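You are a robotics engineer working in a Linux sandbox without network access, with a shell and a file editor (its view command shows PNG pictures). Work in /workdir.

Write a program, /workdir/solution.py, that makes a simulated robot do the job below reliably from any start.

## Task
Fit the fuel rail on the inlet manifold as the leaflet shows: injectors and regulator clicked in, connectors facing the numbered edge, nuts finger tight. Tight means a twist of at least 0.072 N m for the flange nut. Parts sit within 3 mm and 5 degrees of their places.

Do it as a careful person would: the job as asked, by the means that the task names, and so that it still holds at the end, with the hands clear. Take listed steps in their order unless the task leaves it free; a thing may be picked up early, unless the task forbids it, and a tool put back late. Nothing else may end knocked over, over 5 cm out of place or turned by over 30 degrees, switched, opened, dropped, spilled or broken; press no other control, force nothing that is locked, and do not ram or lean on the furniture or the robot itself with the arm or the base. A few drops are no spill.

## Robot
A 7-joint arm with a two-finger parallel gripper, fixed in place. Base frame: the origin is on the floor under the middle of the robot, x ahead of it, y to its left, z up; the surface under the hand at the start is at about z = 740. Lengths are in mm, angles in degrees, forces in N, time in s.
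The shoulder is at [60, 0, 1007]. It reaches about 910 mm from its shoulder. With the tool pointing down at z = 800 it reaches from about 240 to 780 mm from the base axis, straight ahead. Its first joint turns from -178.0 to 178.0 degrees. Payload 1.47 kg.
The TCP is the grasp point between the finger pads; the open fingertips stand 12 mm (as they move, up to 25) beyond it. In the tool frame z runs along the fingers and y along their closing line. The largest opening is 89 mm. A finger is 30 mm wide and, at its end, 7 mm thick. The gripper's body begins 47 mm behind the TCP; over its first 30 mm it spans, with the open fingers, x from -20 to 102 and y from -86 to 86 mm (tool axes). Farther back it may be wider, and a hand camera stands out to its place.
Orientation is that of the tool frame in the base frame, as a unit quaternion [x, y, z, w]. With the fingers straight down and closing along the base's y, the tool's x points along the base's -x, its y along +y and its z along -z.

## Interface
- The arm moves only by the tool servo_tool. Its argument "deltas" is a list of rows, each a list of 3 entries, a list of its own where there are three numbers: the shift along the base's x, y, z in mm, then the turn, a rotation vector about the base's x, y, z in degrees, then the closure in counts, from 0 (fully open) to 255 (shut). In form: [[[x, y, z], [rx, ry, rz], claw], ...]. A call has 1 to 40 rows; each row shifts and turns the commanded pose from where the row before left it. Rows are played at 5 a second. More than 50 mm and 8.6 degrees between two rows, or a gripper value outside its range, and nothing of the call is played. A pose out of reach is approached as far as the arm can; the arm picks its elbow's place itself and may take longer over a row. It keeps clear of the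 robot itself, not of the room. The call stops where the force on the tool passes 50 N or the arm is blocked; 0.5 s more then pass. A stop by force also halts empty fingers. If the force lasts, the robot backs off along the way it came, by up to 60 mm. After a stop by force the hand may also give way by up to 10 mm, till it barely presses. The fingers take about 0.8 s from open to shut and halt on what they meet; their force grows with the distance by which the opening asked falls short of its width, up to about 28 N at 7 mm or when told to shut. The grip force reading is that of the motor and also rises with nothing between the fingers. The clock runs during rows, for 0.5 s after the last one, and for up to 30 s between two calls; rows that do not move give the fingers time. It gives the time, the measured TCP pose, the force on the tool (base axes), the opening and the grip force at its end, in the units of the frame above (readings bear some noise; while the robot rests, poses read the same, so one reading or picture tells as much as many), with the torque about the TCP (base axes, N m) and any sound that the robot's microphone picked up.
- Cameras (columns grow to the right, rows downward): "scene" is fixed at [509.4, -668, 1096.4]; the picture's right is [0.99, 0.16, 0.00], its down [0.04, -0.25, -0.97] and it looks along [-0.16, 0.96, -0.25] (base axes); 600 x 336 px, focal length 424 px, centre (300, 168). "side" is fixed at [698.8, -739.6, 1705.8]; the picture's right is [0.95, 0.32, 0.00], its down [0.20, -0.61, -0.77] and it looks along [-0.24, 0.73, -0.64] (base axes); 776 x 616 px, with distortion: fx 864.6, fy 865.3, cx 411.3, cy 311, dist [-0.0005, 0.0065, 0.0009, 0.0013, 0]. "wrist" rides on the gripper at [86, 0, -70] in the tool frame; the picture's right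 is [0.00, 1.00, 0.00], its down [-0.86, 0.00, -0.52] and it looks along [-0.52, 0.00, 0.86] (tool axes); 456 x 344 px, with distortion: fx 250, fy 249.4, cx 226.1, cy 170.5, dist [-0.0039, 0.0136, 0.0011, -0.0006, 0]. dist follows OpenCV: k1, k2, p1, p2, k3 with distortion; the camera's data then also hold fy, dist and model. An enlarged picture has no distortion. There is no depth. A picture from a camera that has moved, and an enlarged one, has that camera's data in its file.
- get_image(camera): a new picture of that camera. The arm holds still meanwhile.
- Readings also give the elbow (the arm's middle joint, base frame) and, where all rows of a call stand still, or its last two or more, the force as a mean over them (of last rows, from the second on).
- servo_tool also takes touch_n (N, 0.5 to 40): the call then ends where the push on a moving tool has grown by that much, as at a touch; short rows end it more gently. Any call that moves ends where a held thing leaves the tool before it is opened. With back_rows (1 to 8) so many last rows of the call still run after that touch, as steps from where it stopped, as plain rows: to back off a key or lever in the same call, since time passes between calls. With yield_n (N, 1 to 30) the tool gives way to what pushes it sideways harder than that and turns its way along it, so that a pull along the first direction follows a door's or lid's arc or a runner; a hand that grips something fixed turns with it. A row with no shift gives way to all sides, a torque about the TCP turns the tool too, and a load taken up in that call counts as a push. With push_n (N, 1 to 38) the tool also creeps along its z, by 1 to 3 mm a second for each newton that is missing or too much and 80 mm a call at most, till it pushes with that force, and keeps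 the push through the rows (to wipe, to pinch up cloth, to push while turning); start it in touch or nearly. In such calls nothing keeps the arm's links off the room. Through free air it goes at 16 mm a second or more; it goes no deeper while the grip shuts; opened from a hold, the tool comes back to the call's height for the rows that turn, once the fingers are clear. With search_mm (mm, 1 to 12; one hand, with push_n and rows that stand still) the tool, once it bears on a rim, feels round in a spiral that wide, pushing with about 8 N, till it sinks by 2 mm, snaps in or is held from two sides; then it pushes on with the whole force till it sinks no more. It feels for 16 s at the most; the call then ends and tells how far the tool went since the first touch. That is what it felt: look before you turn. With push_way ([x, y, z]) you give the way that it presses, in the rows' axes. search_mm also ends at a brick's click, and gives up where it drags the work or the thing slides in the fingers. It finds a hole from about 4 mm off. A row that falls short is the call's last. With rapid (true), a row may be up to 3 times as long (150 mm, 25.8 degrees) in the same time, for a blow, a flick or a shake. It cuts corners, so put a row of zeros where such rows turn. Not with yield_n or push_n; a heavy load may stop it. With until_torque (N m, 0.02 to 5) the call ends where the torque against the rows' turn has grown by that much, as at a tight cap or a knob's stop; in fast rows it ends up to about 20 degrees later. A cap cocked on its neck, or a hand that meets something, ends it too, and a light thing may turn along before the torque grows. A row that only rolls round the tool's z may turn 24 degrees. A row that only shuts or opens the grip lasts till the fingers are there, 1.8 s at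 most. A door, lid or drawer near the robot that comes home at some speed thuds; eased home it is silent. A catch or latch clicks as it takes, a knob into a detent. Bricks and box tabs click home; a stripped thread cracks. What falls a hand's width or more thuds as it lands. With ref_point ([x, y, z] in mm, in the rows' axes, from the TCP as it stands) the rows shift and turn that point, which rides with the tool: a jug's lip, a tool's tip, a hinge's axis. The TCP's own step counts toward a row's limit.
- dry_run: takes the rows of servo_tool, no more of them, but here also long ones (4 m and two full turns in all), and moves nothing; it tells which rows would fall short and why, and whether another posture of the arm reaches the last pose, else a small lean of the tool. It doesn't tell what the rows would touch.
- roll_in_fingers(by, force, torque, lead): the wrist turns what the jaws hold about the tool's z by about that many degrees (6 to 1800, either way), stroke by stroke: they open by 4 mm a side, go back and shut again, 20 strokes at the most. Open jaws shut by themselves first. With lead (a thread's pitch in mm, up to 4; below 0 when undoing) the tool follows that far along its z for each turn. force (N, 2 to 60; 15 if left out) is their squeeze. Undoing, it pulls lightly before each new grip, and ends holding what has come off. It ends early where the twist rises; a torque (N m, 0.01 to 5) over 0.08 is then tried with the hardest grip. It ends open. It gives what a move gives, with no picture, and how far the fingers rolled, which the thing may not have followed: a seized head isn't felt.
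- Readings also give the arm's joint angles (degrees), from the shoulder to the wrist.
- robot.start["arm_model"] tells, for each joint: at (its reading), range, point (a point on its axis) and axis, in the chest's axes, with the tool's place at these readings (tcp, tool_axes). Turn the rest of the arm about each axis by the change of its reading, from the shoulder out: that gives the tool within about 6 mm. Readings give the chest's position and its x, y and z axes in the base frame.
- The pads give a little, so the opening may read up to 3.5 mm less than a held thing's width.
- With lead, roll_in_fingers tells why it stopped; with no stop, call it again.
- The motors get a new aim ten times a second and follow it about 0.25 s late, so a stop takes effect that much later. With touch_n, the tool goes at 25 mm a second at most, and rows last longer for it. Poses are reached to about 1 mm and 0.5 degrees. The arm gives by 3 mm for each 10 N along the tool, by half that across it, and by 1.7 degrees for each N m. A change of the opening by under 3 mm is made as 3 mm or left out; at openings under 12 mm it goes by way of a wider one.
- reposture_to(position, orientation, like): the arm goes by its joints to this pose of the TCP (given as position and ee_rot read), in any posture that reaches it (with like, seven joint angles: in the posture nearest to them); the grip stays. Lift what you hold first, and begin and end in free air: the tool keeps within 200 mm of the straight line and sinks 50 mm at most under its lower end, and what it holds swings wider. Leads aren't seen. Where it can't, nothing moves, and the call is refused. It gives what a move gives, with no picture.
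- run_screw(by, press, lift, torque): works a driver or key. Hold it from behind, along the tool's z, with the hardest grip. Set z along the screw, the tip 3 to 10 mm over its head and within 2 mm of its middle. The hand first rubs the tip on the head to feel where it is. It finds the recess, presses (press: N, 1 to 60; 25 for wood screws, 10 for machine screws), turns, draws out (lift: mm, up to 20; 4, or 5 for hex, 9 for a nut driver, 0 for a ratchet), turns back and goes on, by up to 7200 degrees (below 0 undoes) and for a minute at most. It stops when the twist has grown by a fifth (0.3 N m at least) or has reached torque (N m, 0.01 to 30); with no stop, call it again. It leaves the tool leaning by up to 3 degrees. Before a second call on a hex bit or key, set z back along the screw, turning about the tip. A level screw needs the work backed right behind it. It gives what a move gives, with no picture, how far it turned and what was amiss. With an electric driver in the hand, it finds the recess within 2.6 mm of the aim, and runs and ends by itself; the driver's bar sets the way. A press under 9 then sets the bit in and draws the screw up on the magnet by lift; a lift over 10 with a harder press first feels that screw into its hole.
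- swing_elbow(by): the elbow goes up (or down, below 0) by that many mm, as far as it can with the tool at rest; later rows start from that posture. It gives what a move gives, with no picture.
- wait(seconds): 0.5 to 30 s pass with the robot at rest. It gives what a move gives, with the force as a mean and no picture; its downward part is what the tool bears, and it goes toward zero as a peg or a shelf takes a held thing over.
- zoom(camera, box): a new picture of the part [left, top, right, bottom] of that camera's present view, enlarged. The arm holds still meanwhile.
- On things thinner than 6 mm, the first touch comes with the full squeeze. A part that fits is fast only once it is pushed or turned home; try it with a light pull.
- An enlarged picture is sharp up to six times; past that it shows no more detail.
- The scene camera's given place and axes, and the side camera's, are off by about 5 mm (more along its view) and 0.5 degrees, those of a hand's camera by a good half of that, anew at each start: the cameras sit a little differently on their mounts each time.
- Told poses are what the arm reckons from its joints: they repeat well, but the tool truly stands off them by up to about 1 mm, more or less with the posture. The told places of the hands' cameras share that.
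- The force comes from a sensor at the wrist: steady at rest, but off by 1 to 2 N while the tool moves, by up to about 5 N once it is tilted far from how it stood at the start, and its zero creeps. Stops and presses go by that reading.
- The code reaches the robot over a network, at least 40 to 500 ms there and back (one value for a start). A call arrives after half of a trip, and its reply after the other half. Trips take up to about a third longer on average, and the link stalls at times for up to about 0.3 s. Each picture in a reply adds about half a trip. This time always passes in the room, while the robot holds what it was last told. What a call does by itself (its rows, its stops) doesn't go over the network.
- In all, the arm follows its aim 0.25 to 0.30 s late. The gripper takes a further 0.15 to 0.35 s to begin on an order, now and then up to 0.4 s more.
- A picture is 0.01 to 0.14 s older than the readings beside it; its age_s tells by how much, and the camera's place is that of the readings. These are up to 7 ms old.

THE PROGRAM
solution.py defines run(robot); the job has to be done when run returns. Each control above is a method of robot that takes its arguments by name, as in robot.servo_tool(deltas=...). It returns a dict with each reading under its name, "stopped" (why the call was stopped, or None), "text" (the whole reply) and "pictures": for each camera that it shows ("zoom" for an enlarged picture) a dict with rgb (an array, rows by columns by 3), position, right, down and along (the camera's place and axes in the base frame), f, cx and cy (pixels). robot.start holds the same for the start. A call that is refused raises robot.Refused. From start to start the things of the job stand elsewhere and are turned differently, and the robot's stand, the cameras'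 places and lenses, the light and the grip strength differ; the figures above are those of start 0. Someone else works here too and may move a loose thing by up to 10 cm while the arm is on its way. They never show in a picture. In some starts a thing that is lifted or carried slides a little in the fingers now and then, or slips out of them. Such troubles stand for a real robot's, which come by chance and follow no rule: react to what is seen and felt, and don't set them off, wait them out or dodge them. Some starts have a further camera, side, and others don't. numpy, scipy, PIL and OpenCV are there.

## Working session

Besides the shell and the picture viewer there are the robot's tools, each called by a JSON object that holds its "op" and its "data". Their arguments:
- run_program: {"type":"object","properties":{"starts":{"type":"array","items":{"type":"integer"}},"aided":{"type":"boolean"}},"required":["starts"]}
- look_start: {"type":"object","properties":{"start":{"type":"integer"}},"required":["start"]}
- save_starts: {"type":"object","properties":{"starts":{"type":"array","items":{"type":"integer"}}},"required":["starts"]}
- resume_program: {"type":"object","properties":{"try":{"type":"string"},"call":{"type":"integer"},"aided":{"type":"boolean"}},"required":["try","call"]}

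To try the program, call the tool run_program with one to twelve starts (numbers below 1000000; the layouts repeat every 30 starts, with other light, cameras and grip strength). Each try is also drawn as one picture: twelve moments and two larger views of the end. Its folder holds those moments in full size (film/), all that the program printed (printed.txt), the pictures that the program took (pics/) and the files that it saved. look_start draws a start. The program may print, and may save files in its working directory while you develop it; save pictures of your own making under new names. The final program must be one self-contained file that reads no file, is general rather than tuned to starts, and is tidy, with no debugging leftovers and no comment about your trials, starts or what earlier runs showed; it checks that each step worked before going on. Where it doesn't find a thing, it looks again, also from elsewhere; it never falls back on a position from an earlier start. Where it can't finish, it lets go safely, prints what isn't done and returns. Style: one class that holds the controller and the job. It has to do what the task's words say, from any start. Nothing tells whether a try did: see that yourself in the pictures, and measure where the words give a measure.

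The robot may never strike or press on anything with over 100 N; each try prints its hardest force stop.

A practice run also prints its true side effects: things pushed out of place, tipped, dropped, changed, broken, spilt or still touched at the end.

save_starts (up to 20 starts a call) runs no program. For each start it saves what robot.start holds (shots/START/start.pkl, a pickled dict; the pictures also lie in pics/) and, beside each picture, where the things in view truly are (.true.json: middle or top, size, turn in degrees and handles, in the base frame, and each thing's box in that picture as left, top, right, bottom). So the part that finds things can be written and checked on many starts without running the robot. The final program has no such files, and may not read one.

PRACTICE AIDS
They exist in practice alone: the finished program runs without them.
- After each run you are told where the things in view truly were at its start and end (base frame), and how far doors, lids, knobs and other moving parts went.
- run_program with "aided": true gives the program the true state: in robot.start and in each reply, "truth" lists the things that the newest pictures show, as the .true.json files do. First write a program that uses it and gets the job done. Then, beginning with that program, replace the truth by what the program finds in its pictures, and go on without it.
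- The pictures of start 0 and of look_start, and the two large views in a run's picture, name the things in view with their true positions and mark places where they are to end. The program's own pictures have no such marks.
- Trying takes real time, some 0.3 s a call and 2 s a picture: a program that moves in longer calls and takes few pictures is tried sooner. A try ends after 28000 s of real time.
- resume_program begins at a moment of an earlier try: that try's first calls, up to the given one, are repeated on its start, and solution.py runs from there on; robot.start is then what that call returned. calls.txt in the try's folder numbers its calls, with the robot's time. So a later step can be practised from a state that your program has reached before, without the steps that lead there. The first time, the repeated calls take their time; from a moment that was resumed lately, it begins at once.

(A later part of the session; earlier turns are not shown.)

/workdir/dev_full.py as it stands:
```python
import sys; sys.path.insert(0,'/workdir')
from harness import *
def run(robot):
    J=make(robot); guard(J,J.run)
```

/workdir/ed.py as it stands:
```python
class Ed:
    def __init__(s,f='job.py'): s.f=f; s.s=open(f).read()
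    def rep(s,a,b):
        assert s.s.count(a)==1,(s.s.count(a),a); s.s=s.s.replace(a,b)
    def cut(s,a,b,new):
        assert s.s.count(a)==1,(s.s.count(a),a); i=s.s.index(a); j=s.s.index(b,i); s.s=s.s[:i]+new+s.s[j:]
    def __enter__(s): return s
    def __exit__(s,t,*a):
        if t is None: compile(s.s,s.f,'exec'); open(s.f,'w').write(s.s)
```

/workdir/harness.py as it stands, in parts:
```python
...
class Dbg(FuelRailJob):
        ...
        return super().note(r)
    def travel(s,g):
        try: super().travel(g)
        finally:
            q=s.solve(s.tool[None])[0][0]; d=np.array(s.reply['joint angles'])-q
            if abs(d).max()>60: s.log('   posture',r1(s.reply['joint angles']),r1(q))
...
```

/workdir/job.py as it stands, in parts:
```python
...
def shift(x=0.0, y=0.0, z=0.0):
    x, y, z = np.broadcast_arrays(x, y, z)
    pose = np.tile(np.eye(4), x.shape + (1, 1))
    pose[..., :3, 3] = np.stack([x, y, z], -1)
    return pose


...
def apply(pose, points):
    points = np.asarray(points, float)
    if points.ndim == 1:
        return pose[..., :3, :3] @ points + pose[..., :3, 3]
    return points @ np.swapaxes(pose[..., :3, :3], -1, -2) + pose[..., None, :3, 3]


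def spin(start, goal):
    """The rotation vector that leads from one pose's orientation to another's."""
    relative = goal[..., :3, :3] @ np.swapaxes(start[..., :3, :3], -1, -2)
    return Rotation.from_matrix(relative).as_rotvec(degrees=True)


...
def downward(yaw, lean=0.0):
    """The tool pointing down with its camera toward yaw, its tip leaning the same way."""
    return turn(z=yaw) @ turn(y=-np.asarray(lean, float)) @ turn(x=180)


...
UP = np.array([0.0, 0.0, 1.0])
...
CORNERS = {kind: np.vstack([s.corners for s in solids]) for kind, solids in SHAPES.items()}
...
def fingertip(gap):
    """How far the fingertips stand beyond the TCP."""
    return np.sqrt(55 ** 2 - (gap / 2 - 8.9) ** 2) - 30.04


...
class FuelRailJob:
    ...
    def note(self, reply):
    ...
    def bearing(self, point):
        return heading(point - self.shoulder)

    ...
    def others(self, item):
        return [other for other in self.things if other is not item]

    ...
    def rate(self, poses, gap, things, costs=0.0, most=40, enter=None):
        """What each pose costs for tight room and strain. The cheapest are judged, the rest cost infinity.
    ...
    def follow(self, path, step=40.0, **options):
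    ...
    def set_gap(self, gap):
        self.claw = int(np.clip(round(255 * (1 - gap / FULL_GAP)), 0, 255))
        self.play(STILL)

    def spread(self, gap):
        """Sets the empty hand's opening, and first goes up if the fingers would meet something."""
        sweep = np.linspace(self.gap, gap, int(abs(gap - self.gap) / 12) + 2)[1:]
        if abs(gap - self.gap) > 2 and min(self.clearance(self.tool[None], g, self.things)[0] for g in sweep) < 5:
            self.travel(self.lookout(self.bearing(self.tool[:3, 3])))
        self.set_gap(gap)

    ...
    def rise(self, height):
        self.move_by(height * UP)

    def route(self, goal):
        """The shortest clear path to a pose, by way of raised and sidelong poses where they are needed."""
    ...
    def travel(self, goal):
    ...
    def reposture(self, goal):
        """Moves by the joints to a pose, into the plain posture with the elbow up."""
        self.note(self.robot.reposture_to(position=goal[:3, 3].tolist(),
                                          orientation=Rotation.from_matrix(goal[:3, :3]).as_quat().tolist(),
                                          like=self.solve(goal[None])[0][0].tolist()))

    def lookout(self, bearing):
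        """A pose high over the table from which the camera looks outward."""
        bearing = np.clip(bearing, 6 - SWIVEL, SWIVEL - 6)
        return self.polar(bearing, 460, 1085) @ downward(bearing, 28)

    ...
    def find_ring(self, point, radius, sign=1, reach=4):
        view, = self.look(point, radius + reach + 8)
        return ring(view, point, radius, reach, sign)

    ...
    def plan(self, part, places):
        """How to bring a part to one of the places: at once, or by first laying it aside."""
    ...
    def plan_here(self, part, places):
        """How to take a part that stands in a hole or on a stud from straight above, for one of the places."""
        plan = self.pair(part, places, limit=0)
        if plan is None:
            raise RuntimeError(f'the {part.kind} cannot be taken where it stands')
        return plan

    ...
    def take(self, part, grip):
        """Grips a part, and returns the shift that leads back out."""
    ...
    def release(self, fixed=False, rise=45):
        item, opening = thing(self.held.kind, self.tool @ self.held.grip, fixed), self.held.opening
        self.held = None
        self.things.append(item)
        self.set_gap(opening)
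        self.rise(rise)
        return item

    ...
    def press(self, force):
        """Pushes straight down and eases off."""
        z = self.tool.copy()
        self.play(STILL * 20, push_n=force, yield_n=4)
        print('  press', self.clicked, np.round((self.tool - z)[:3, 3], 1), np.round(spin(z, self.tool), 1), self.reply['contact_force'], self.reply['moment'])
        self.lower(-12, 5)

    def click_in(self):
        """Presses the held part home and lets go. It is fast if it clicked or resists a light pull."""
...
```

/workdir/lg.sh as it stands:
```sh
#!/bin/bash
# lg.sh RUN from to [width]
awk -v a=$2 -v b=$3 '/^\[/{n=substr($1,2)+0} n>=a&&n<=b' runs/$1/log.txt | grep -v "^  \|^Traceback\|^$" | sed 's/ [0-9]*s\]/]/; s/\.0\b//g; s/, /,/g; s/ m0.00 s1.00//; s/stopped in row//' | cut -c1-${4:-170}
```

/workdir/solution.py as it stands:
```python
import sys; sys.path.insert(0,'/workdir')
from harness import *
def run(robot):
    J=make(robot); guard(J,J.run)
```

```bash
cd /workdir; cp job.py job_v5.py; cat > /tmp/e1.py <<'EOF'
from ed import Ed
with Ed() as e:
    e.cut('''    def travel(self, goal):''','''    def reposture(self, goal):''','''    def travel(self, goal, mend=True):
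        """Goes to a pose by a clear path, and mends the posture if the elbow has drifted to the side."""
        stopped = self.follow(self.route(goal), step=48)
        if stopped:
            raise RuntimeError(f'stopped on the way: {stopped}')
        swivel, shoulder, drift = self.reply['joint angles'][:3]
        if abs(drift) > (20 if abs(swivel) < 88 else 6) and not self.held:
            if goal[2, 3] > 1000:
                self.reposture(goal)
            elif abs(drift) > 45 and mend:
                self.travel(self.lookout(self.bearing(goal[:3, 3])))
                self.travel(goal, mend=False)
            elif abs(shoulder) > 12:
                self.note(self.robot.swing_elbow(by=150))
        if norm((goal - self.tool)[:3, 3]) > 5 or norm(spin(self.tool, goal)) > 3:
            raise RuntimeError('the arm fell short')

''')
    e.cut('''        part = self.release(fixed=True)
        if not self.clicked:
            self.set_gap(0)''','''    # ------------------------------------------------------------ the job''','''        self.release(fixed=True)
        return self.clicked or resists

    def thumb_in(self, part):
        """Presses on a part's top with the shut fingers, harder than a grip can, and tells whether it clicked."""
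        top = apply(part.pose, (0, 0, CORNERS[part.kind][:, 2].max()))
        poses = shift(*top + fingertip(0) * UP) @ downward(np.arange(0, 360, 15))
        self.spread(0)
        thumb = poses[self.rate(poses, 0, self.others(part)).argmin()]
        self.travel(shift(z=20) @ thumb)
        self.follow([shift(z=-12) @ thumb], step=2, touch_n=3)
        self.press(32)
        self.rise(30)
        return self.clicked

''')
    e.rep('''        hole, fast = self.find_ring(mouth, 7.5), False
''','''        hole, fast, pressed = self.find_ring(mouth, 7.5), False, False
''')
    e.rep('''            seat, fast = plan.place, self.click_in()
        for _ in range(4):''','''            seat, fast, pressed = plan.place, self.click_in(), True
        for _ in range(5):''')
    e.rep('''            if fast and abs(error) < 2.5:
                return
            self.take(part, self.plan_here(part, seats).grip)
''','''            if fast and abs(error) < 2.5:
                return
            if pressed and abs(error) < 2.5:
                fast, pressed = self.thumb_in(part), False
                continue
            self.take(part, self.plan_here(part, seats).grip)
''')
    e.rep('''            fast = self.click_in()
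        raise''','''            fast, pressed = self.click_in(), True
        raise''')
EOF
python3 /tmp/e1.py 2>&1 || PYTHONPATH=. python3 /tmp/e1.py; sed -i 's/def travel(s,g):/def travel(s,g,**k):/; s/try: super().travel(g)/try: super().travel(g,**k)/' harness.py; cat t_a.py t_b.py; cat dev_mess2.py
```

```text
from t_pl import *
def at(run,n):
    J,V=loadrun(run);k=max(i for i,d in enumerate(V) if d['n']<=n);J.things=pickle.loads(V[k+1]['things']);J.misses=[];return J
if __name__=='__main__':
  J=at('022_start61',320);p,=J.all_of('injector');p.moves=0;P=places(J,'injector');print(len(P),np.round(p.pose,2)[:3])
  G=J.grips(p,p.pose[:3,2],61);print('61 grips',len(G),[(round(g.cost),g.width,r1(g.tool[:3,2])) for g in G[:3]])
  G=J.grips(p,UP,61);print({g.width:round(g.cost) for g in G[::-1]})
  J=at('022_start70',211);p,=J.all_of('injector');p.moves=0;print('70',len(J.grips(p,UP,180)),J.room(apply(p.pose,CORNERS['injector']),0,J.others(p)).min())
  J=at('022_start71',452);p=J.all_of('nut')[0];p.moves=0;print('71',desc(p),r1(apply(inv(J.manifold.pose),middle(p))),len(J.grips(p,UP,180)),len(J.grips(p,UP,61)))
  J=at('022_start68',395);p=min(J.all_of('spacer'),key=lambda t:t.doubt);p.moves=0;pl=J.plan(p,places(J,'spacer'));print('68',desc(p),r1(apply(inv(J.manifold.pose),middle(p))),show(pl))
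  T=inv(J.manifold.pose)@pl.grip.tool;print(np.round(T,2)[:3],pl.grip.gap,J.clearance(pl.grip.tool[None],pl.grip.gap,J.others(p)))
  for n,r in J.calls:
    if n in(346,347,348,349,396,397,398,399,445,446,499,500,797,901): print(n,r1(apply(inv(J.manifold.pose),r['position'])),r['contact_force'],r['moment'],r1(r['joint angles']),str(r['stopped'])[:30])
from t_a import *
for run,n,kind in(('022_start61',320,'injector'),('022_start70',211,'injector'),('022_start71',452,'nut'),('022_start68',395,'spacer'),('022_start64',354,'spacer')):
    J=at(run,n);p=min(J.all_of(kind),key=lambda t:t.doubt);p.moves=0;t0=time.time();pl=J.plan(p,places(J,kind))
    print(run,show(pl),f'{time.time()-t0:.0f}s',pl and (round(pl.grip.cost),r1(J.clearance(pl.grip.tool[None],pl.grip.gap,J.others(p))),[r1(x) for x in J.way_out(pl.grip.tool[None],pl.grip.gap,J.others(p),True)],r1(middle(p)),r1(pl.place[:3,3]),np.round(pl.place[2,:3],2)))
import sys; sys.path.insert(0,'/workdir')
from harness import *
def topple(J,part,up):
    """lay the part so that direction up (part frame; None: any radial) points up"""
    options=[]
    for grip in J.grips(part,UP,61):
        hold=inv(grip.tool)@part.pose
        if up is None: a=hold[:3,2];down=unit(Z-a*a[2]+1e-3*np.array([1,0,0]))
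        else: down=-hold[:3,:3]@up
        if norm(np.cross(down,Z))<1e-3: continue
        needed=np.degrees(np.arccos(np.clip(down[2],-1,1)))
        for lean in {min(needed,60),min(needed,75)}:
            att=turn(x=180)@turn(*lean*unit(np.cross(down,Z)))@frame(*hold[:3,:3].T);fall=max(0,-headroom(shift(z=TABLE)@resting(part.kind,att)@inv(hold),grip.gap))
            options.append((grip.cost+lean/10+needed-lean+fall/2,grip,att,hold,needed-lean))
    for cost,grip,att,hold,res in sorted(options,key=lambda o:o[0])[:20]:
        place,strain=J.lowest_place(part,att,hold,grip.gap)
        if np.isfinite(strain): break
    J.log('topple',part.kind,'residual',res,'hover',apply(place,CORNERS[part.kind])[:,2].min()-TABLE)
    J.take(part,grip);J.rise(40);return J.put_down(place)
def onto(J,part,point):
    c=middle(part);P=shift(*point)@turn(z=np.arange(0,360,15))@resting(part.kind,frame(*part.pose[:3,:3].T))
    plan=J.pair(part,P);J.take(part,plan.grip);J.rise(40);J.put_down(plan.place)
def get(J,kind,i=0):
    L=sorted([p for p in J.all_of(kind) if p.doubt<26 and not p.moves],key=lambda p:p.doubt)
    J.set_gap(FULL_GAP);assert J.examine(L[i]);return L[i]
def run(robot):
    J=make(robot)
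    def go():
        J.take_stock();s=int(os.getcwd().split('start')[-1]);blk=J.all_of('injector block')[0];rb=J.all_of('regulator block')[0]
        jobs=[lambda:topple(J,get(J,'spacer'),None),lambda:topple(J,get(J,'nut'),-Z),lambda:topple(J,get(J,'nut'),None),
          lambda:topple(J,get(J,'rail'),[apply(turn(x=39),Z),Y][s%2]),
          lambda:onto(J,get(J,'spacer'),apply(blk.pose,(4,0,22)) if s%2 else apply(J.manifold.pose,(207,30,6))),
          lambda:onto(J,get(J,'injector'),apply(J.manifold.pose,(0,-15,20)) if s%2 else apply(blk.pose,(4,0,22))),
          lambda:onto(J,get(J,'regulator'),apply(rb.pose,(0,0,22)))]
        for j in jobs:
            try:
                j();J.things[-1].moves=1
            except Exception as e: J.log(traceback.format_exc());print(repr(e)[:50]);J.let_go()
        J.set_gap(FULL_GAP);J.survey();J.snap()
        J.run()
    guard(J,go)
```

```bash
cd /workdir; python3 t_b.py 2>&1 | cut -c1-250; cp dev_full.py solution.py
```

```text
022_start61 A64(w67 t22) 3s (13, [15.1], [[[0.0, 0.0, 42.0]], [23.1]], [230.4, 596.4, 750.5], [259.2, 613.0, 750.5], array([ 1., -0.,  0.]))
022_start70 A60(w12 t2) 4s (22, [10.2], [[[0.0, 0.0, 42.0]], [13.6]], [474.3, 126.7, 750.5], [623.6, 263.1, 750.5], array([1., 0., 0.]))
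022_start71 A58(w14 t42) 3s (23, [5.5], [[[0.0, 0.0, 42.0]], [11.3]], [571.3, 165.0, 745.0], [501.1, 130.2, 740.0], array([0., 0., 1.]))
022_start68 A61(w19 t30) 10s (23, [4.1], [[[-26.0, -15.0, 52.0]], [5.0]], [700.7, -408.4, 750.0], [447.0, -484.3, 740.0], array([0., 0., 1.]))
022_start64 A55(w19 t15) 11s (16, [4.7], [[[13.4, -7.8, 58.0]], [8.5]], [630.6, -160.6, 750.0], [465.4, -292.7, 740.0], array([0., 0., 1.]))
```

{"op": "run_program", "data": {"starts": [61,64,68,70,71,72,73,74,75,76,77,78], "aided": true}}

```text
start 61: the program ran to its end; ended at 1566 s after 539 calls; force stops 0; side effects: none; picture: runs/023_start61/film.png
truly, at the start (base frame, mm): fuel rail middle [293.0, 283.0, 762.0], turned -41.0 degrees; rail spacer middle [588.0, 398.0, 750.0], turned 92.0 degrees; rail spacer middle [485.0, 94.0, 750.0], turned -135.0 degrees; fuel injector middle [45.0, 542.0, 750.0], turned -74.0 degrees; fuel injector middle [325.0, 334.0, 751.0], turned -92.0 degrees; fuel injector middle [316.0, 578.0, 757.0], turned 108.0 degrees; fuel injector middle [206.0, 240.0, 750.0], turned -113.0 degrees; pressure regulator middle [615.0, -67.0, 761.0], turned 55.0 degrees; flange nut middle [622.0, 32.0, 745.0], turned -56.0 degrees; flange nut middle [754.0, 13.0, 745.0], turned -99.0 degrees
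truly, at the end (base frame, mm): fuel rail middle [405.0, 354.0, 850.0], turned -45.0 degrees; rail spacer middle [494.0, 287.0, 843.0], turned 95.0 degrees; rail spacer middle [358.0, 423.0, 843.0], turned -106.0 degrees; fuel injector middle [432.0, 293.0, 806.0], turned -44.0 degrees; fuel injector middle [364.0, 361.0, 806.0], turned -44.0 degrees; fuel injector middle [500.0, 225.0, 806.0], turned -43.0 degrees; fuel injector middle [296.0, 429.0, 806.0], turned -45.0 degrees; pressure regulator middle [523.0, 215.0, 892.0], turned -51.0 degrees; flange nut middle [494.0, 288.0, 864.0], turned -39.0 degrees; flange nut middle [359.0, 423.0, 864.0], turned -64.0 degrees; regulator block middle [693.0, 155.0, 751.0], turned -45.0 degrees; fuel rail leaflet middle [674.0, 523.0, 873.0], turned -44.0 degrees
425 fingers missed nut.; 539 All parts are fitted.; real 1595 calls 539 pics 113 cpu 195

start 64: the program ran to its end; ended at 1741 s after 528 calls; force stops 0; side effects: none; picture: runs/023_start64/film.png
truly, at the start (base frame, mm): fuel rail middle [441.0, 68.0, 762.0], turned -98.0 degrees; rail spacer middle [631.0, -160.0, 750.0], turned -164.0 degrees; rail spacer middle [479.0, -187.0, 750.0], turned -11.0 degrees; fuel injector middle [421.0, 468.0, 750.0], turned -122.0 degrees; fuel injector middle [378.0, 293.0, 750.0], turned -137.0 degrees; fuel injector middle [557.0, 511.0, 750.0], turned 130.0 degrees; fuel injector middle [641.0, 404.0, 750.0], turned 47.0 degrees; pressure regulator middle [334.0, -94.0, 761.0], turned -29.0 degrees; flange nut middle [577.0, -399.0, 745.0], turned 117.0 degrees; flange nut middle [781.0, -197.0, 745.0], turned 153.0 degrees
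truly, at the end (base frame, mm): fuel rail middle [537.0, 64.0, 850.0], turned -90.0 degrees; rail spacer middle [552.0, -46.0, 843.0], turned -133.0 degrees; rail spacer middle [552.0, 146.0, 843.0], turned 140.0 degrees; fuel injector middle [513.0, 98.0, 806.0], turned -89.0 degrees; fuel injector middle [513.0, 194.0, 806.0], turned -90.0 degrees; fuel injector middle [513.0, -94.0, 806.0], turned -91.0 degrees; fuel injector middle [513.0, 2.0, 806.0], turned -89.0 degrees; pressure regulator middle [522.0, -118.0, 892.0], turned -120.0 degrees; flange nut middle [553.0, 146.0, 864.0], turned 141.0 degrees; flange nut middle [553.0, -46.0, 864.0], turned -114.0 degrees; regulator block middle [599.0, -281.0, 751.0], turned -90.0 degrees
528 All parts are fitted.; real 1858 calls 528 pics 106 cpu 267

start 68: the program ran to its end; ended at 3234 s after 1339 calls; force stops 0; side effects: none; picture: runs/023_start68/film.png
truly, at the start (base frame, mm): fuel rail middle [441.0, -186.0, 762.0], turned -90.0 degrees; rail spacer middle [519.0, -101.0, 750.0], turned 152.0 degrees; rail spacer middle [701.0, -408.0, 750.0], turned -61.0 degrees; fuel injector middle [668.0, 119.0, 750.0], turned -49.0 degrees; fuel injector middle [506.0, -26.0, 750.0], turned -3.0 degrees; fuel injector middle [348.0, -15.0, 750.0], turned 144.0 degrees; fuel injector middle [685.0, 200.0, 750.0], turned 47.0 degrees; pressure regulator middle [499.0, -625.0, 761.0], turned 121.0 degrees; flange nut middle [545.0, -491.0, 745.0], turned 64.0 degrees; flange nut middle [379.0, -364.0, 745.0], turned -172.0 degrees; injector block middle [550.0, 140.0, 751.0], turned -90.0 degrees
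truly, at the end (base frame, mm): fuel rail middle [586.0, -186.0, 850.0], turned -90.0 degrees; rail spacer middle [602.0, -104.0, 843.0], turned -23.0 degrees; rail spacer middle [603.0, -296.0, 843.0], turned 172.0 degrees; fuel injector middle [563.0, -152.0, 806.0], turned -90.0 degrees; fuel injector middle [563.0, -344.0, 806.0], turned -90.0 degrees; fuel injector middle [563.0, -56.0, 806.0], turned -91.0 degrees; fuel injector middle [563.0, -248.0, 806.0], turned -90.0 degrees; pressure regulator middle [651.0, -531.0, 782.0], turned -171.0 degrees; flange nut middle [603.0, -104.0, 864.0], turned 53.0 degrees; flange nut middle [603.0, -296.0, 864.0], turned 170.0 degrees
95 injector slipped.; 247 injector does not stand in its block.; 285 no injector can be taken.; 316 no injector can be taken.; 352 no injector can be taken.; 391 no injector can be taken.; 430 no injector can be taken.; 472 fingers missed injector.; 510 no injector can be taken.; 629 spacer slipped.; 779 nut slipped.; 817 nut slipped.; 951 regulator cannot be taken where it stands.; 989 regulator cannot be taken where it stands.; 1023 regulator cannot be taken where it stands.; 1060 regulator cannot be taken where it stands.; 1091 holes of regulator block are not in sight.; 1127 regulator cannot be taken where it stands.; 1161 regulator cannot be taken where it stands.; 1198 regulator cannot be taken where it stands.; 1234 regulator cannot be taken where it stands.; 1267 regulator cannot be taken where it stands.; 1297 holes of regulator block are not in sight.; 1334 regulator cannot be taken where it stands.; 1339 Not fitted: regulator.; real 2719 calls 1339 pics 397 cpu 603

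start 70: the program ran to its end; ended at 2420 s after 1015 calls; force stops 0; side effects: none; picture: runs/023_start70/film.png
truly, at the start (base frame, mm): fuel rail middle [357.0, -170.0, 762.0], turned 113.0 degrees; rail spacer middle [334.0, -507.0, 750.0], turned 83.0 degrees; rail spacer middle [523.0, -384.0, 750.0], turned -35.0 degrees; fuel injector middle [391.0, 291.0, 750.0], turned -148.0 degrees; fuel injector middle [331.0, 181.0, 750.0], turned 177.0 degrees; fuel injector middle [478.0, 132.0, 750.0], turned 58.0 degrees; fuel injector middle [580.0, 214.0, 750.0], turned -18.0 degrees; pressure regulator middle [707.0, -297.0, 761.0], turned -10.0 degrees; flange nut middle [392.0, -461.0, 745.0], turned 164.0 degrees; flange nut middle [741.0, -337.0, 745.0], turned -28.0 degrees; injector block middle [448.0, 206.0, 751.0], turned -88.0 degrees
truly, at the end (base frame, mm): fuel rail middle [487.0, -136.0, 850.0], turned -90.0 degrees; rail spacer middle [502.0, -54.0, 843.0], turned 161.0 degrees; rail spacer middle [502.0, -246.0, 843.0], turned 11.0 degrees; fuel injector middle [463.0, -6.0, 806.0], turned -89.0 degrees; fuel injector middle [463.0, -102.0, 806.0], turned -90.0 degrees; fuel injector middle [463.0, -198.0, 806.0], turned -88.0 degrees; fuel injector middle [463.0, -294.0, 806.0], turned -90.0 degrees; pressure regulator middle [471.0, -318.0, 892.0], turned 30.0 degrees; flange nut middle [503.0, -54.0, 864.0], turned -167.0 degrees; flange nut middle [503.0, -246.0, 864.0], turned 174.0 degrees; regulator block middle [550.0, -479.0, 751.0], turned -90.0 degrees
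100 injector slipped.; 308 injector is not clicked in straight.; 416 injector is not clicked in straight.; 523 injector is not clicked in straight.; 728 rail did not go into its place.; 780 rail did not go into its place.; 1015 All parts are fitted.; real 2304 calls 1015 pics 206 cpu 338

start 71: the program ran to its end; ended at 2156 s after 933 calls; force stops 0; side effects: none; picture: runs/023_start71/film.png
truly, at the start (base frame, mm): fuel rail middle [399.0, 187.0, 762.0], turned -50.0 degrees; rail spacer middle [862.0, -69.0, 750.0], turned -118.0 degrees; rail spacer middle [654.0, -49.0, 750.0], turned 23.0 degrees; fuel injector middle [370.0, 359.0, 751.0], turned -137.0 degrees; fuel injector middle [203.0, 353.0, 750.0], turned -118.0 degrees; fuel injector middle [337.0, 497.0, 750.0], turned -23.0 degrees; fuel injector middle [472.0, 506.0, 753.0], turned 78.0 degrees; pressure regulator middle [716.0, 2.0, 761.0], turned -8.0 degrees; flange nut middle [572.0, 164.0, 745.0], turned -135.0 degrees; flange nut middle [601.0, 86.0, 745.0], turned -114.0 degrees; injector block middle [279.0, 556.0, 751.0], turned -33.0 degrees
truly, at the end (base frame, mm): fuel rail middle [547.0, 283.0, 850.0], turned -45.0 degrees; rail spacer middle [636.0, 216.0, 843.0], turned -174.0 degrees; rail spacer middle [500.0, 353.0, 843.0], turned 53.0 degrees; fuel injector middle [506.0, 291.0, 806.0], turned -44.0 degrees; fuel injector middle [438.0, 359.0, 806.0], turned -46.0 degrees; fuel injector middle [641.0, 155.0, 806.0], turned -45.0 degrees; fuel injector middle [574.0, 223.0, 806.0], turned -45.0 degrees; pressure regulator middle [835.0, 85.0, 782.0], turned 127.0 degrees; flange nut middle [636.0, 217.0, 864.0], turned -92.0 degrees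; flange nut middle [500.0, 353.0, 864.0], turned -97.0 degrees
43 injector is not where it was seen.; 540 regulator cannot be taken where it stands.; 577 regulator cannot be taken where it stands.; 611 regulator cannot be taken where it stands.; 645 regulator cannot be taken where it stands.; 676 holes of regulator block are not in sight.; 713 regulator cannot be taken where it stands.; 750 regulator cannot be taken where it stands.; 787 regulator cannot be taken where it stands.; 824 regulator cannot be taken where it stands.; 857 regulator cannot be taken where it stands.; 892 regulator cannot be taken where it stands.; 928 regulator cannot be taken where it stands.; 933 Not fitted: regulator.; real 2078 calls 933 pics 256 cpu 340

start 72: the program ran to its end; ended at 1446 s after 498 calls; force stops 0; side effects: none; picture: runs/023_start72/film.png
truly, at the start (base frame, mm): fuel rail middle [352.0, -33.0, 762.0], turned -89.0 degrees; rail spacer middle [286.0, -239.0, 750.0], turned 129.0 degrees; rail spacer middle [419.0, -111.0, 750.0], turned 43.0 degrees; fuel injector middle [380.0, 8.0, 750.0], turned -6.0 degrees; fuel injector middle [259.0, 108.0, 750.0], turned 118.0 degrees; fuel injector middle [366.0, 370.0, 750.0], turned -21.0 degrees; fuel injector middle [500.0, 411.0, 750.0], turned -7.0 degrees; pressure regulator middle [442.0, -335.0, 761.0], turned -124.0 degrees; flange nut middle [313.0, -348.0, 745.0], turned 156.0 degrees; flange nut middle [577.0, -419.0, 745.0], turned -69.0 degrees; regulator block middle [526.0, -333.0, 751.0], turned -66.0 degrees
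truly, at the end (base frame, mm): fuel rail middle [487.0, -36.0, 850.0], turned -90.0 degrees; rail spacer middle [502.0, 46.0, 843.0], turned -170.0 degrees; rail spacer middle [502.0, -146.0, 843.0], turned 13.0 degrees; fuel injector middle [463.0, -2.0, 806.0], turned -91.0 degrees; fuel injector middle [463.0, -194.0, 806.0], turned -89.0 degrees; fuel injector middle [463.0, -98.0, 806.0], turned -88.0 degrees; fuel injector middle [463.0, 94.0, 806.0], turned -89.0 degrees; pressure regulator middle [471.0, -218.0, 892.0], turned 38.0 degrees; flange nut middle [503.0, -146.0, 864.0], turned 151.0 degrees; flange nut middle [503.0, 46.0, 864.0], turned -33.0 degrees; regulator block middle [525.0, -333.0, 751.0], turned -66.0 degrees
164 injector slipped.; 498 All parts are fitted.; real 1496 calls 498 pics 106 cpu 136

start 73: the program ran to its end; ended at 1596 s after 550 calls; force stops 0; side effects: none; picture: runs/023_start73/film.png
truly, at the start (base frame, mm): fuel rail middle [379.0, 193.0, 762.0], turned -46.0 degrees; rail spacer middle [638.0, 6.0, 750.0], turned 32.0 degrees; rail spacer middle [850.0, 128.0, 750.0], turned -50.0 degrees; fuel injector middle [332.0, 671.0, 750.0], turned 179.0 degrees; fuel injector middle [217.0, 686.0, 750.0], turned 137.0 degrees; fuel injector middle [309.0, 393.0, 761.0], turned -82.0 degrees; fuel injector middle [503.0, 465.0, 750.0], turned -18.0 degrees; pressure regulator middle [465.0, 175.0, 760.0], turned -31.0 degrees; flange nut middle [562.0, 6.0, 745.0], turned 86.0 degrees; flange nut middle [496.0, -4.0, 745.0], turned 172.0 degrees
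truly, at the end (base frame, mm): fuel rail middle [476.0, 283.0, 850.0], turned -45.0 degrees; rail spacer middle [429.0, 352.0, 843.0], turned 59.0 degrees; rail spacer middle [565.0, 216.0, 843.0], turned 71.0 degrees; fuel injector middle [571.0, 155.0, 806.0], turned -44.0 degrees; fuel injector middle [503.0, 223.0, 806.0], turned -45.0 degrees; fuel injector middle [435.0, 291.0, 806.0], turned -45.0 degrees; fuel injector middle [367.0, 358.0, 806.0], turned -45.0 degrees; pressure regulator middle [594.0, 144.0, 892.0], turned 18.0 degrees; flange nut middle [429.0, 353.0, 864.0], turned 131.0 degrees; flange nut middle [565.0, 217.0, 864.0], turned 176.0 degrees; regulator block middle [764.0, 85.0, 751.0], turned -45.0 degrees
108 injector is not where it was seen.; 550 All parts are fitted.; real 1917 calls 550 pics 114 cpu 270

start 74: the program ran to its end; ended at 1673 s after 525 calls; force stops 0; side effects: none; picture: runs/023_start74/film.png
truly, at the start (base frame, mm): fuel rail middle [471.0, 138.0, 762.0], turned 138.0 degrees; rail spacer middle [467.0, -20.0, 750.0], turned -120.0 degrees; rail spacer middle [514.0, -48.0, 750.0], turned -134.0 degrees; fuel injector middle [289.0, 481.0, 753.0], turned 132.0 degrees; fuel injector middle [89.0, 424.0, 750.0], turned 31.0 degrees; fuel injector middle [361.0, 572.0, 750.0], turned 53.0 degrees; fuel injector middle [51.0, 558.0, 750.0], turned -120.0 degrees; pressure regulator middle [774.0, 21.0, 761.0], turned 110.0 degrees; flange nut middle [629.0, -33.0, 745.0], turned -7.0 degrees; flange nut middle [653.0, -88.0, 745.0], turned -129.0 degrees
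truly, at the end (base frame, mm): fuel rail middle [440.0, 318.0, 850.0], turned -45.0 degrees; rail spacer middle [530.0, 252.0, 843.0], turned -86.0 degrees; rail spacer middle [394.0, 389.0, 843.0], turned -74.0 degrees; fuel injector middle [535.0, 190.0, 806.0], turned -45.0 degrees; fuel injector middle [332.0, 394.0, 806.0], turned -44.0 degrees; fuel injector middle [400.0, 326.0, 806.0], turned -44.0 degrees; fuel injector middle [468.0, 258.0, 806.0], turned -45.0 degrees; pressure regulator middle [558.0, 178.0, 892.0], turned 118.0 degrees; flange nut middle [530.0, 252.0, 864.0], turned 1.0 degrees; flange nut middle [394.0, 388.0, 864.0], turned -93.0 degrees; regulator block middle [727.0, 120.0, 751.0], turned -45.0 degrees; fuel rail leaflet middle [728.0, 441.0, 873.0], turned -57.0 degrees
222 fingers missed injector.; 525 All parts are fitted.; real 1704 calls 525 pics 110 cpu 290

start 75: the program ran to its end; ended at 2057 s after 803 calls; force stops 0; side effects: regulator on the floor; picture: runs/023_start75/film.png
truly, at the start (base frame, mm): fuel rail middle [312.0, -89.0, 762.0], turned -82.0 degrees; rail spacer middle [418.0, -104.0, 750.0], turned -162.0 degrees; rail spacer middle [567.0, -552.0, 750.0], turned -122.0 degrees; fuel injector middle [446.0, 284.0, 750.0], turned -173.0 degrees; fuel injector middle [350.0, 204.0, 750.0], turned 171.0 degrees; fuel injector middle [535.0, 132.0, 750.0], turned 171.0 degrees; fuel injector middle [425.0, 6.0, 753.0], turned 164.0 degrees; pressure regulator middle [352.0, -433.0, 761.0], turned -165.0 degrees; flange nut middle [467.0, -442.0, 745.0], turned 145.0 degrees; flange nut middle [323.0, -391.0, 745.0], turned -111.0 degrees
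truly, at the end (base frame, mm): fuel rail middle [487.0, -136.0, 850.0], turned -90.0 degrees; rail spacer middle [502.0, -54.0, 843.0], turned -158.0 degrees; rail spacer middle [502.0, -246.0, 843.0], turned 174.0 degrees; fuel injector middle [463.0, -6.0, 806.0], turned -89.0 degrees; fuel injector middle [463.0, -102.0, 806.0], turned -89.0 degrees; fuel injector middle [463.0, -198.0, 806.0], turned -89.0 degrees; fuel injector middle [463.0, -294.0, 806.0], turned -89.0 degrees; pressure regulator middle [909.0, -613.0, 22.0], turned 114.0 degrees; flange nut middle [503.0, -246.0, 864.0], turned 135.0 degrees; flange nut middle [503.0, -54.0, 864.0], turned -83.0 degrees; regulator block middle [550.0, -480.0, 751.0], turned -90.0 degrees
146 injector did not go into its place.; 330 spacer slipped.; 526 regulator slipped.; 549 no regulator can be taken.; 573 no regulator can be taken.; 597 no regulator can be taken.; 622 no regulator can be taken.; 647 no regulator can be taken.; 671 no regulator can be taken.; 695 no regulator can be taken.; 720 no regulator can be taken.; 746 no regulator can be taken.; 773 no regulator can be taken.; 798 no regulator can be taken.; 803 Not fitted: regulator.; real 2117 calls 803 pics 215 cpu 336

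start 76: the program ran to its end; ended at 1558 s after 547 calls; force stops 0; side effects: none; picture: runs/023_start76/film.png
truly, at the start (base frame, mm): fuel rail middle [350.0, -71.0, 762.0], turned -85.0 degrees; rail spacer middle [516.0, -590.0, 750.0], turned 119.0 degrees; rail spacer middle [400.0, -496.0, 750.0], turned -76.0 degrees; fuel injector middle [538.0, 134.0, 750.0], turned 88.0 degrees; fuel injector middle [561.0, 298.0, 750.0], turned -160.0 degrees; fuel injector middle [429.0, 200.0, 750.0], turned 23.0 degrees; fuel injector middle [465.0, 114.0, 750.0], turned -11.0 degrees; pressure regulator middle [297.0, -386.0, 761.0], turned 128.0 degrees; flange nut middle [279.0, -279.0, 745.0], turned 49.0 degrees; flange nut middle [262.0, -516.0, 745.0], turned 153.0 degrees
truly, at the end (base frame, mm): fuel rail middle [487.0, -136.0, 850.0], turned -90.0 degrees; rail spacer middle [502.0, -246.0, 843.0], turned -120.0 degrees; rail spacer middle [502.0, -54.0, 843.0], turned -20.0 degrees; fuel injector middle [463.0, -294.0, 806.0], turned -88.0 degrees; fuel injector middle [463.0, -102.0, 806.0], turned -89.0 degrees; fuel injector middle [463.0, -198.0, 806.0], turned -89.0 degrees; fuel injector middle [463.0, -6.0, 806.0], turned -90.0 degrees; pressure regulator middle [472.0, -318.0, 892.0], turned 27.0 degrees; flange nut middle [503.0, -246.0, 864.0], turned 44.0 degrees; flange nut middle [503.0, -54.0, 864.0], turned 176.0 degrees; regulator block middle [549.0, -481.0, 751.0], turned -90.0 degrees
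60 fingers missed injector.; 547 All parts are fitted.; real 1819 calls 547 pics 110 cpu 250

start 77: the program ran to its end; ended at 1401 s after 510 calls; force stops 0; side effects: none; picture: runs/023_start77/film.png
truly, at the start (base frame, mm): fuel rail middle [315.0, -144.0, 762.0], turned 78.0 degrees; rail spacer middle [300.0, -398.0, 750.0], turned -39.0 degrees; rail spacer middle [420.0, -234.0, 750.0], turned 154.0 degrees; fuel injector middle [400.0, 315.0, 750.0], turned -115.0 degrees; fuel injector middle [552.0, 362.0, 750.0], turned 44.0 degrees; fuel injector middle [563.0, 261.0, 750.0], turned 170.0 degrees; fuel injector middle [319.0, 203.0, 750.0], turned 119.0 degrees; pressure regulator middle [446.0, -392.0, 761.0], turned 88.0 degrees; flange nut middle [628.0, -380.0, 745.0], turned 80.0 degrees; flange nut middle [605.0, -323.0, 745.0], turned -142.0 degrees; injector block middle [476.0, 243.0, 751.0], turned -91.0 degrees
truly, at the end (base frame, mm): fuel rail middle [487.0, -86.0, 850.0], turned -90.0 degrees; rail spacer middle [502.0, -4.0, 843.0], turned 22.0 degrees; rail spacer middle [502.0, -196.0, 843.0], turned 129.0 degrees; fuel injector middle [463.0, -52.0, 806.0], turned -88.0 degrees; fuel injector middle [463.0, 44.0, 806.0], turned -90.0 degrees; fuel injector middle [463.0, -244.0, 806.0], turned -88.0 degrees; fuel injector middle [463.0, -148.0, 806.0], turned -90.0 degrees; pressure regulator middle [472.0, -268.0, 892.0], turned -15.0 degrees; flange nut middle [503.0, -4.0, 864.0], turned 65.0 degrees; flange nut middle [503.0, -196.0, 864.0], turned -89.0 degrees; regulator block middle [499.0, -431.0, 751.0], turned -112.0 degrees
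440 regulator is not where it was seen.; 510 All parts are fitted.; real 1370 calls 510 pics 108 cpu 135

start 78: the program ran to its end; ended at 1479 s after 548 calls; force stops 0; side effects: none; picture: runs/023_start78/film.png
truly, at the start (base frame, mm): fuel rail middle [391.0, -36.0, 762.0], turned -90.0 degrees; rail spacer middle [480.0, -511.0, 750.0], turned 172.0 degrees; rail spacer middle [652.0, -284.0, 750.0], turned 11.0 degrees; fuel injector middle [554.0, 190.0, 752.0], turned 84.0 degrees; fuel injector middle [315.0, 128.0, 750.0], turned 133.0 degrees; fuel injector middle [465.0, 183.0, 750.0], turned -34.0 degrees; fuel injector middle [507.0, 413.0, 750.0], turned -12.0 degrees; pressure regulator middle [433.0, -326.0, 761.0], turned 31.0 degrees; flange nut middle [460.0, -107.0, 745.0], turned -38.0 degrees; flange nut middle [362.0, -389.0, 745.0], turned -103.0 degrees
truly, at the end (base frame, mm): fuel rail middle [537.0, -36.0, 850.0], turned -90.0 degrees; rail spacer middle [553.0, -146.0, 843.0], turned 154.0 degrees; rail spacer middle [553.0, 47.0, 843.0], turned 73.0 degrees; fuel injector middle [513.0, -98.0, 806.0], turned -88.0 degrees; fuel injector middle [513.0, -194.0, 806.0], turned -90.0 degrees; fuel injector middle [513.0, -2.0, 806.0], turned -88.0 degrees; fuel injector middle [513.0, 94.0, 806.0], turned -89.0 degrees; pressure regulator middle [522.0, -218.0, 892.0], turned 56.0 degrees; flange nut middle [553.0, -146.0, 864.0], turned 8.0 degrees; flange nut middle [553.0, 46.0, 864.0], turned -62.0 degrees; regulator block middle [600.0, -381.0, 751.0], turned -90.0 degrees
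259 spacer slipped.; 416 nut is not where it was seen.; 548 All parts are fitted.; real 1532 calls 548 pics 120 cpu 186
```

```bash
cd /workdir; ./lg.sh 023_start71 500 580; echo; ./lg.sh 023_start68 915 990; echo; ./lg.sh 023_start75 490 550
```

```text
[501] find_ring [0.1,-0.7,0]
[508] examine True regulator@[716.1,2.5,760.9] ax[0.99,-0.14,-0] yaw82.2 m0.76 s0.82 T[-0.1,-0.5,0.1] y-8 t90
[508]   plan 48 True
[513] take regulator gap 41.7 w 42 cost 2.3 z [0.02,0.13,-0.99] err [-0.1,-0.3,0.9]
[518] put_down [0.7,-0.3,-0]
[524] examine True regulator@[554.1,37.1,761] ax[-0.5,0.87,0] yaw-150.3 m0.00 s0.84 T[-0.1,-2.1,-1] y-150 t90
[524]   plan 20.8 False
[529] take regulator gap 41.7 w 42 cost 11.1 z [0.41,-0.54,-0.74] err [0.4,-0.4,-0.2]
[532]   ins [0.4 0.6 0.8] [0.1 0.1 0.1] [0.6,0.9,0.6]
[540] standing regulator@[834.7,85.7,782.3] ax[-0,-0,1] yaw-27.8 m0.00 s0.85 T[0.3,-0.7,-0.3] y127 t0
[540] Trying again: the regulator cannot be taken where it stands.
[561] survey inj2 reg2 spa267(26) spa276(27) spa373(30)
[561] >> fit_regulator
[564] find_ring [-0.5,-0,0]
[572] standing regulator@[834.7,85.7,782.3] ax[0,-0,1] yaw2.5 m0.00 s0.85 T[0.3,-0.7,-0.3] y127 t0
[577] standing regulator@[834.8,85.5,782.3] ax[0,-0,1] yaw1.2 m0.00 s0.84 T[0.2,-0.5,-0.3] y127 t0
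[577] Trying again: the regulator cannot be taken where it stands.

[915]   rolled 1626 None [-0.1  0.7 -2.2]
[916]   rolled 736 None [-0.2  0.3 -5.2]
[917]    ! the twist at the wrist rose to the torque asked for None [] [603.5,-296.1,884.5] F [0.3,1.5,1.5] gap 21.1
[917]   rolled 553 the twist at the wrist rose to the torque asked for [-0.   0.5 -5.9]
[919]    !  3: the torque grew by the amount asked; the c None [] [603.5,-296.1,884.5] F [0.6,1.7,1.8] gap 12.7
[919]   tight  3: the torque grew by the amount asked; the commanded pose is now the measured one 12.7 [-0.23,0.03,-0.03]
[926]   nut 0.01 0.87 [-0.2  0.1  1.4]
[926] >> fit_regulator
[928] find_ring [0.1,0.4,0]
[935] examine True regulator@[499.3,-625.6,760.9] ax[-0.51,0.86,0] yaw-149.3 m0.80 s0.83 T[-0.3,0.6,0.1] y121 t90
[935]   plan 32.8 False
[940] take regulator gap 42 w 42 cost 20.2 z [0.18,-0.48,-0.86] err [0.2,-0.4,0.1]
[943]   ins [ 0.3 -0.2  6.8] [ 0.   0.3 -0.1] [-1.1,-0.4,-1]
[944]   ins [ 0.4 -1.2 -0.3] [ 0.3 -0.4  0.5] [-1.8,0.9,5.7]
[951] standing regulator@[651.1,-531.4,782.3] ax[-0,0,1] yaw17.1 m0.00 s0.84 T[-0.1,0.4,-0.3] y-171 t0
[951] Trying again: the regulator cannot be taken where it stands.
[973] survey inj1 reg1 spa129(26) spa268(28) spa267(29)
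[973] >> fit_regulator
[976] find_ring [-0.5,1.2,0]
[984] standing regulator@[651,-531.2,782.3] ax[-0,0,1] yaw4.7 m0.00 s0.82 T[0,0.2,-0.3] y-171 t0
[989] standing regulator@[650.9,-531.3,782.3] ax[-0,0,1] yaw10.5 m0.00 s0.85 T[0.1,0.3,-0.3] y-171 t0
[989] Trying again: the regulator cannot be taken where it stands.

[491]   nut 0.16 0.72 [-0.1  0.2  8.4]
[496]   rolled 1646 None [ 0.1  0.4 -4.4]
[497]   rolled 1015 None [-0.5  0.7 -5.5]
[498]    ! the twist at the wrist rose to the torque asked for None [] [503.1,-246.7,884.8] F [-0.6,0.1,0.3] gap 23.9
[498]   rolled 655 the twist at the wrist rose to the torque asked for [-0.2  0.7 -5.6]
[500]    !  3: the torque grew by the amount asked; the c None [] [503.3,-246.6,884.8] F [-0.8,-0.4,0.3] gap 14.9
[500]   tight  3: the torque grew by the amount asked; the commanded pose is now the measured one 14.9 [0.09,-0.18,-0.04]
[510]   nut 0 0.86 [-0.4  0.8  0.8]
[510] >> fit_regulator
[512] find_ring [1.2,1.1,0]
[519] examine True regulator@[351.3,-433.6,761] ax[-0.97,-0.25,-0] yaw104.7 m0.75 s0.81 T[0.7,0.6,0] y-165 t90
[519]   plan 17.4 False
[524] take regulator gap 41.9 w 42 cost 7.5 z [0.64,0.19,-0.74] err [-0.5,0.4,-0]
[526]    !  7: the held thing left the tool; the commande None [] [368.8,-395.8,816.9] F [-0.6,0.1,0.7] gap 31.3
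[526] Trying again: the regulator slipped.
[528]    !  thud,thud,thud [] [368.9,-395.8,816.9] F [-1.3,0,0.4] gap 9.9
[545] survey inj1 reg3 spa129(25) nut102(29) spa52(34)
[545] >> fit_regulator
[547] find_ring [0.9,1.2,0]
[549] Trying again: no regulator can be taken.
```

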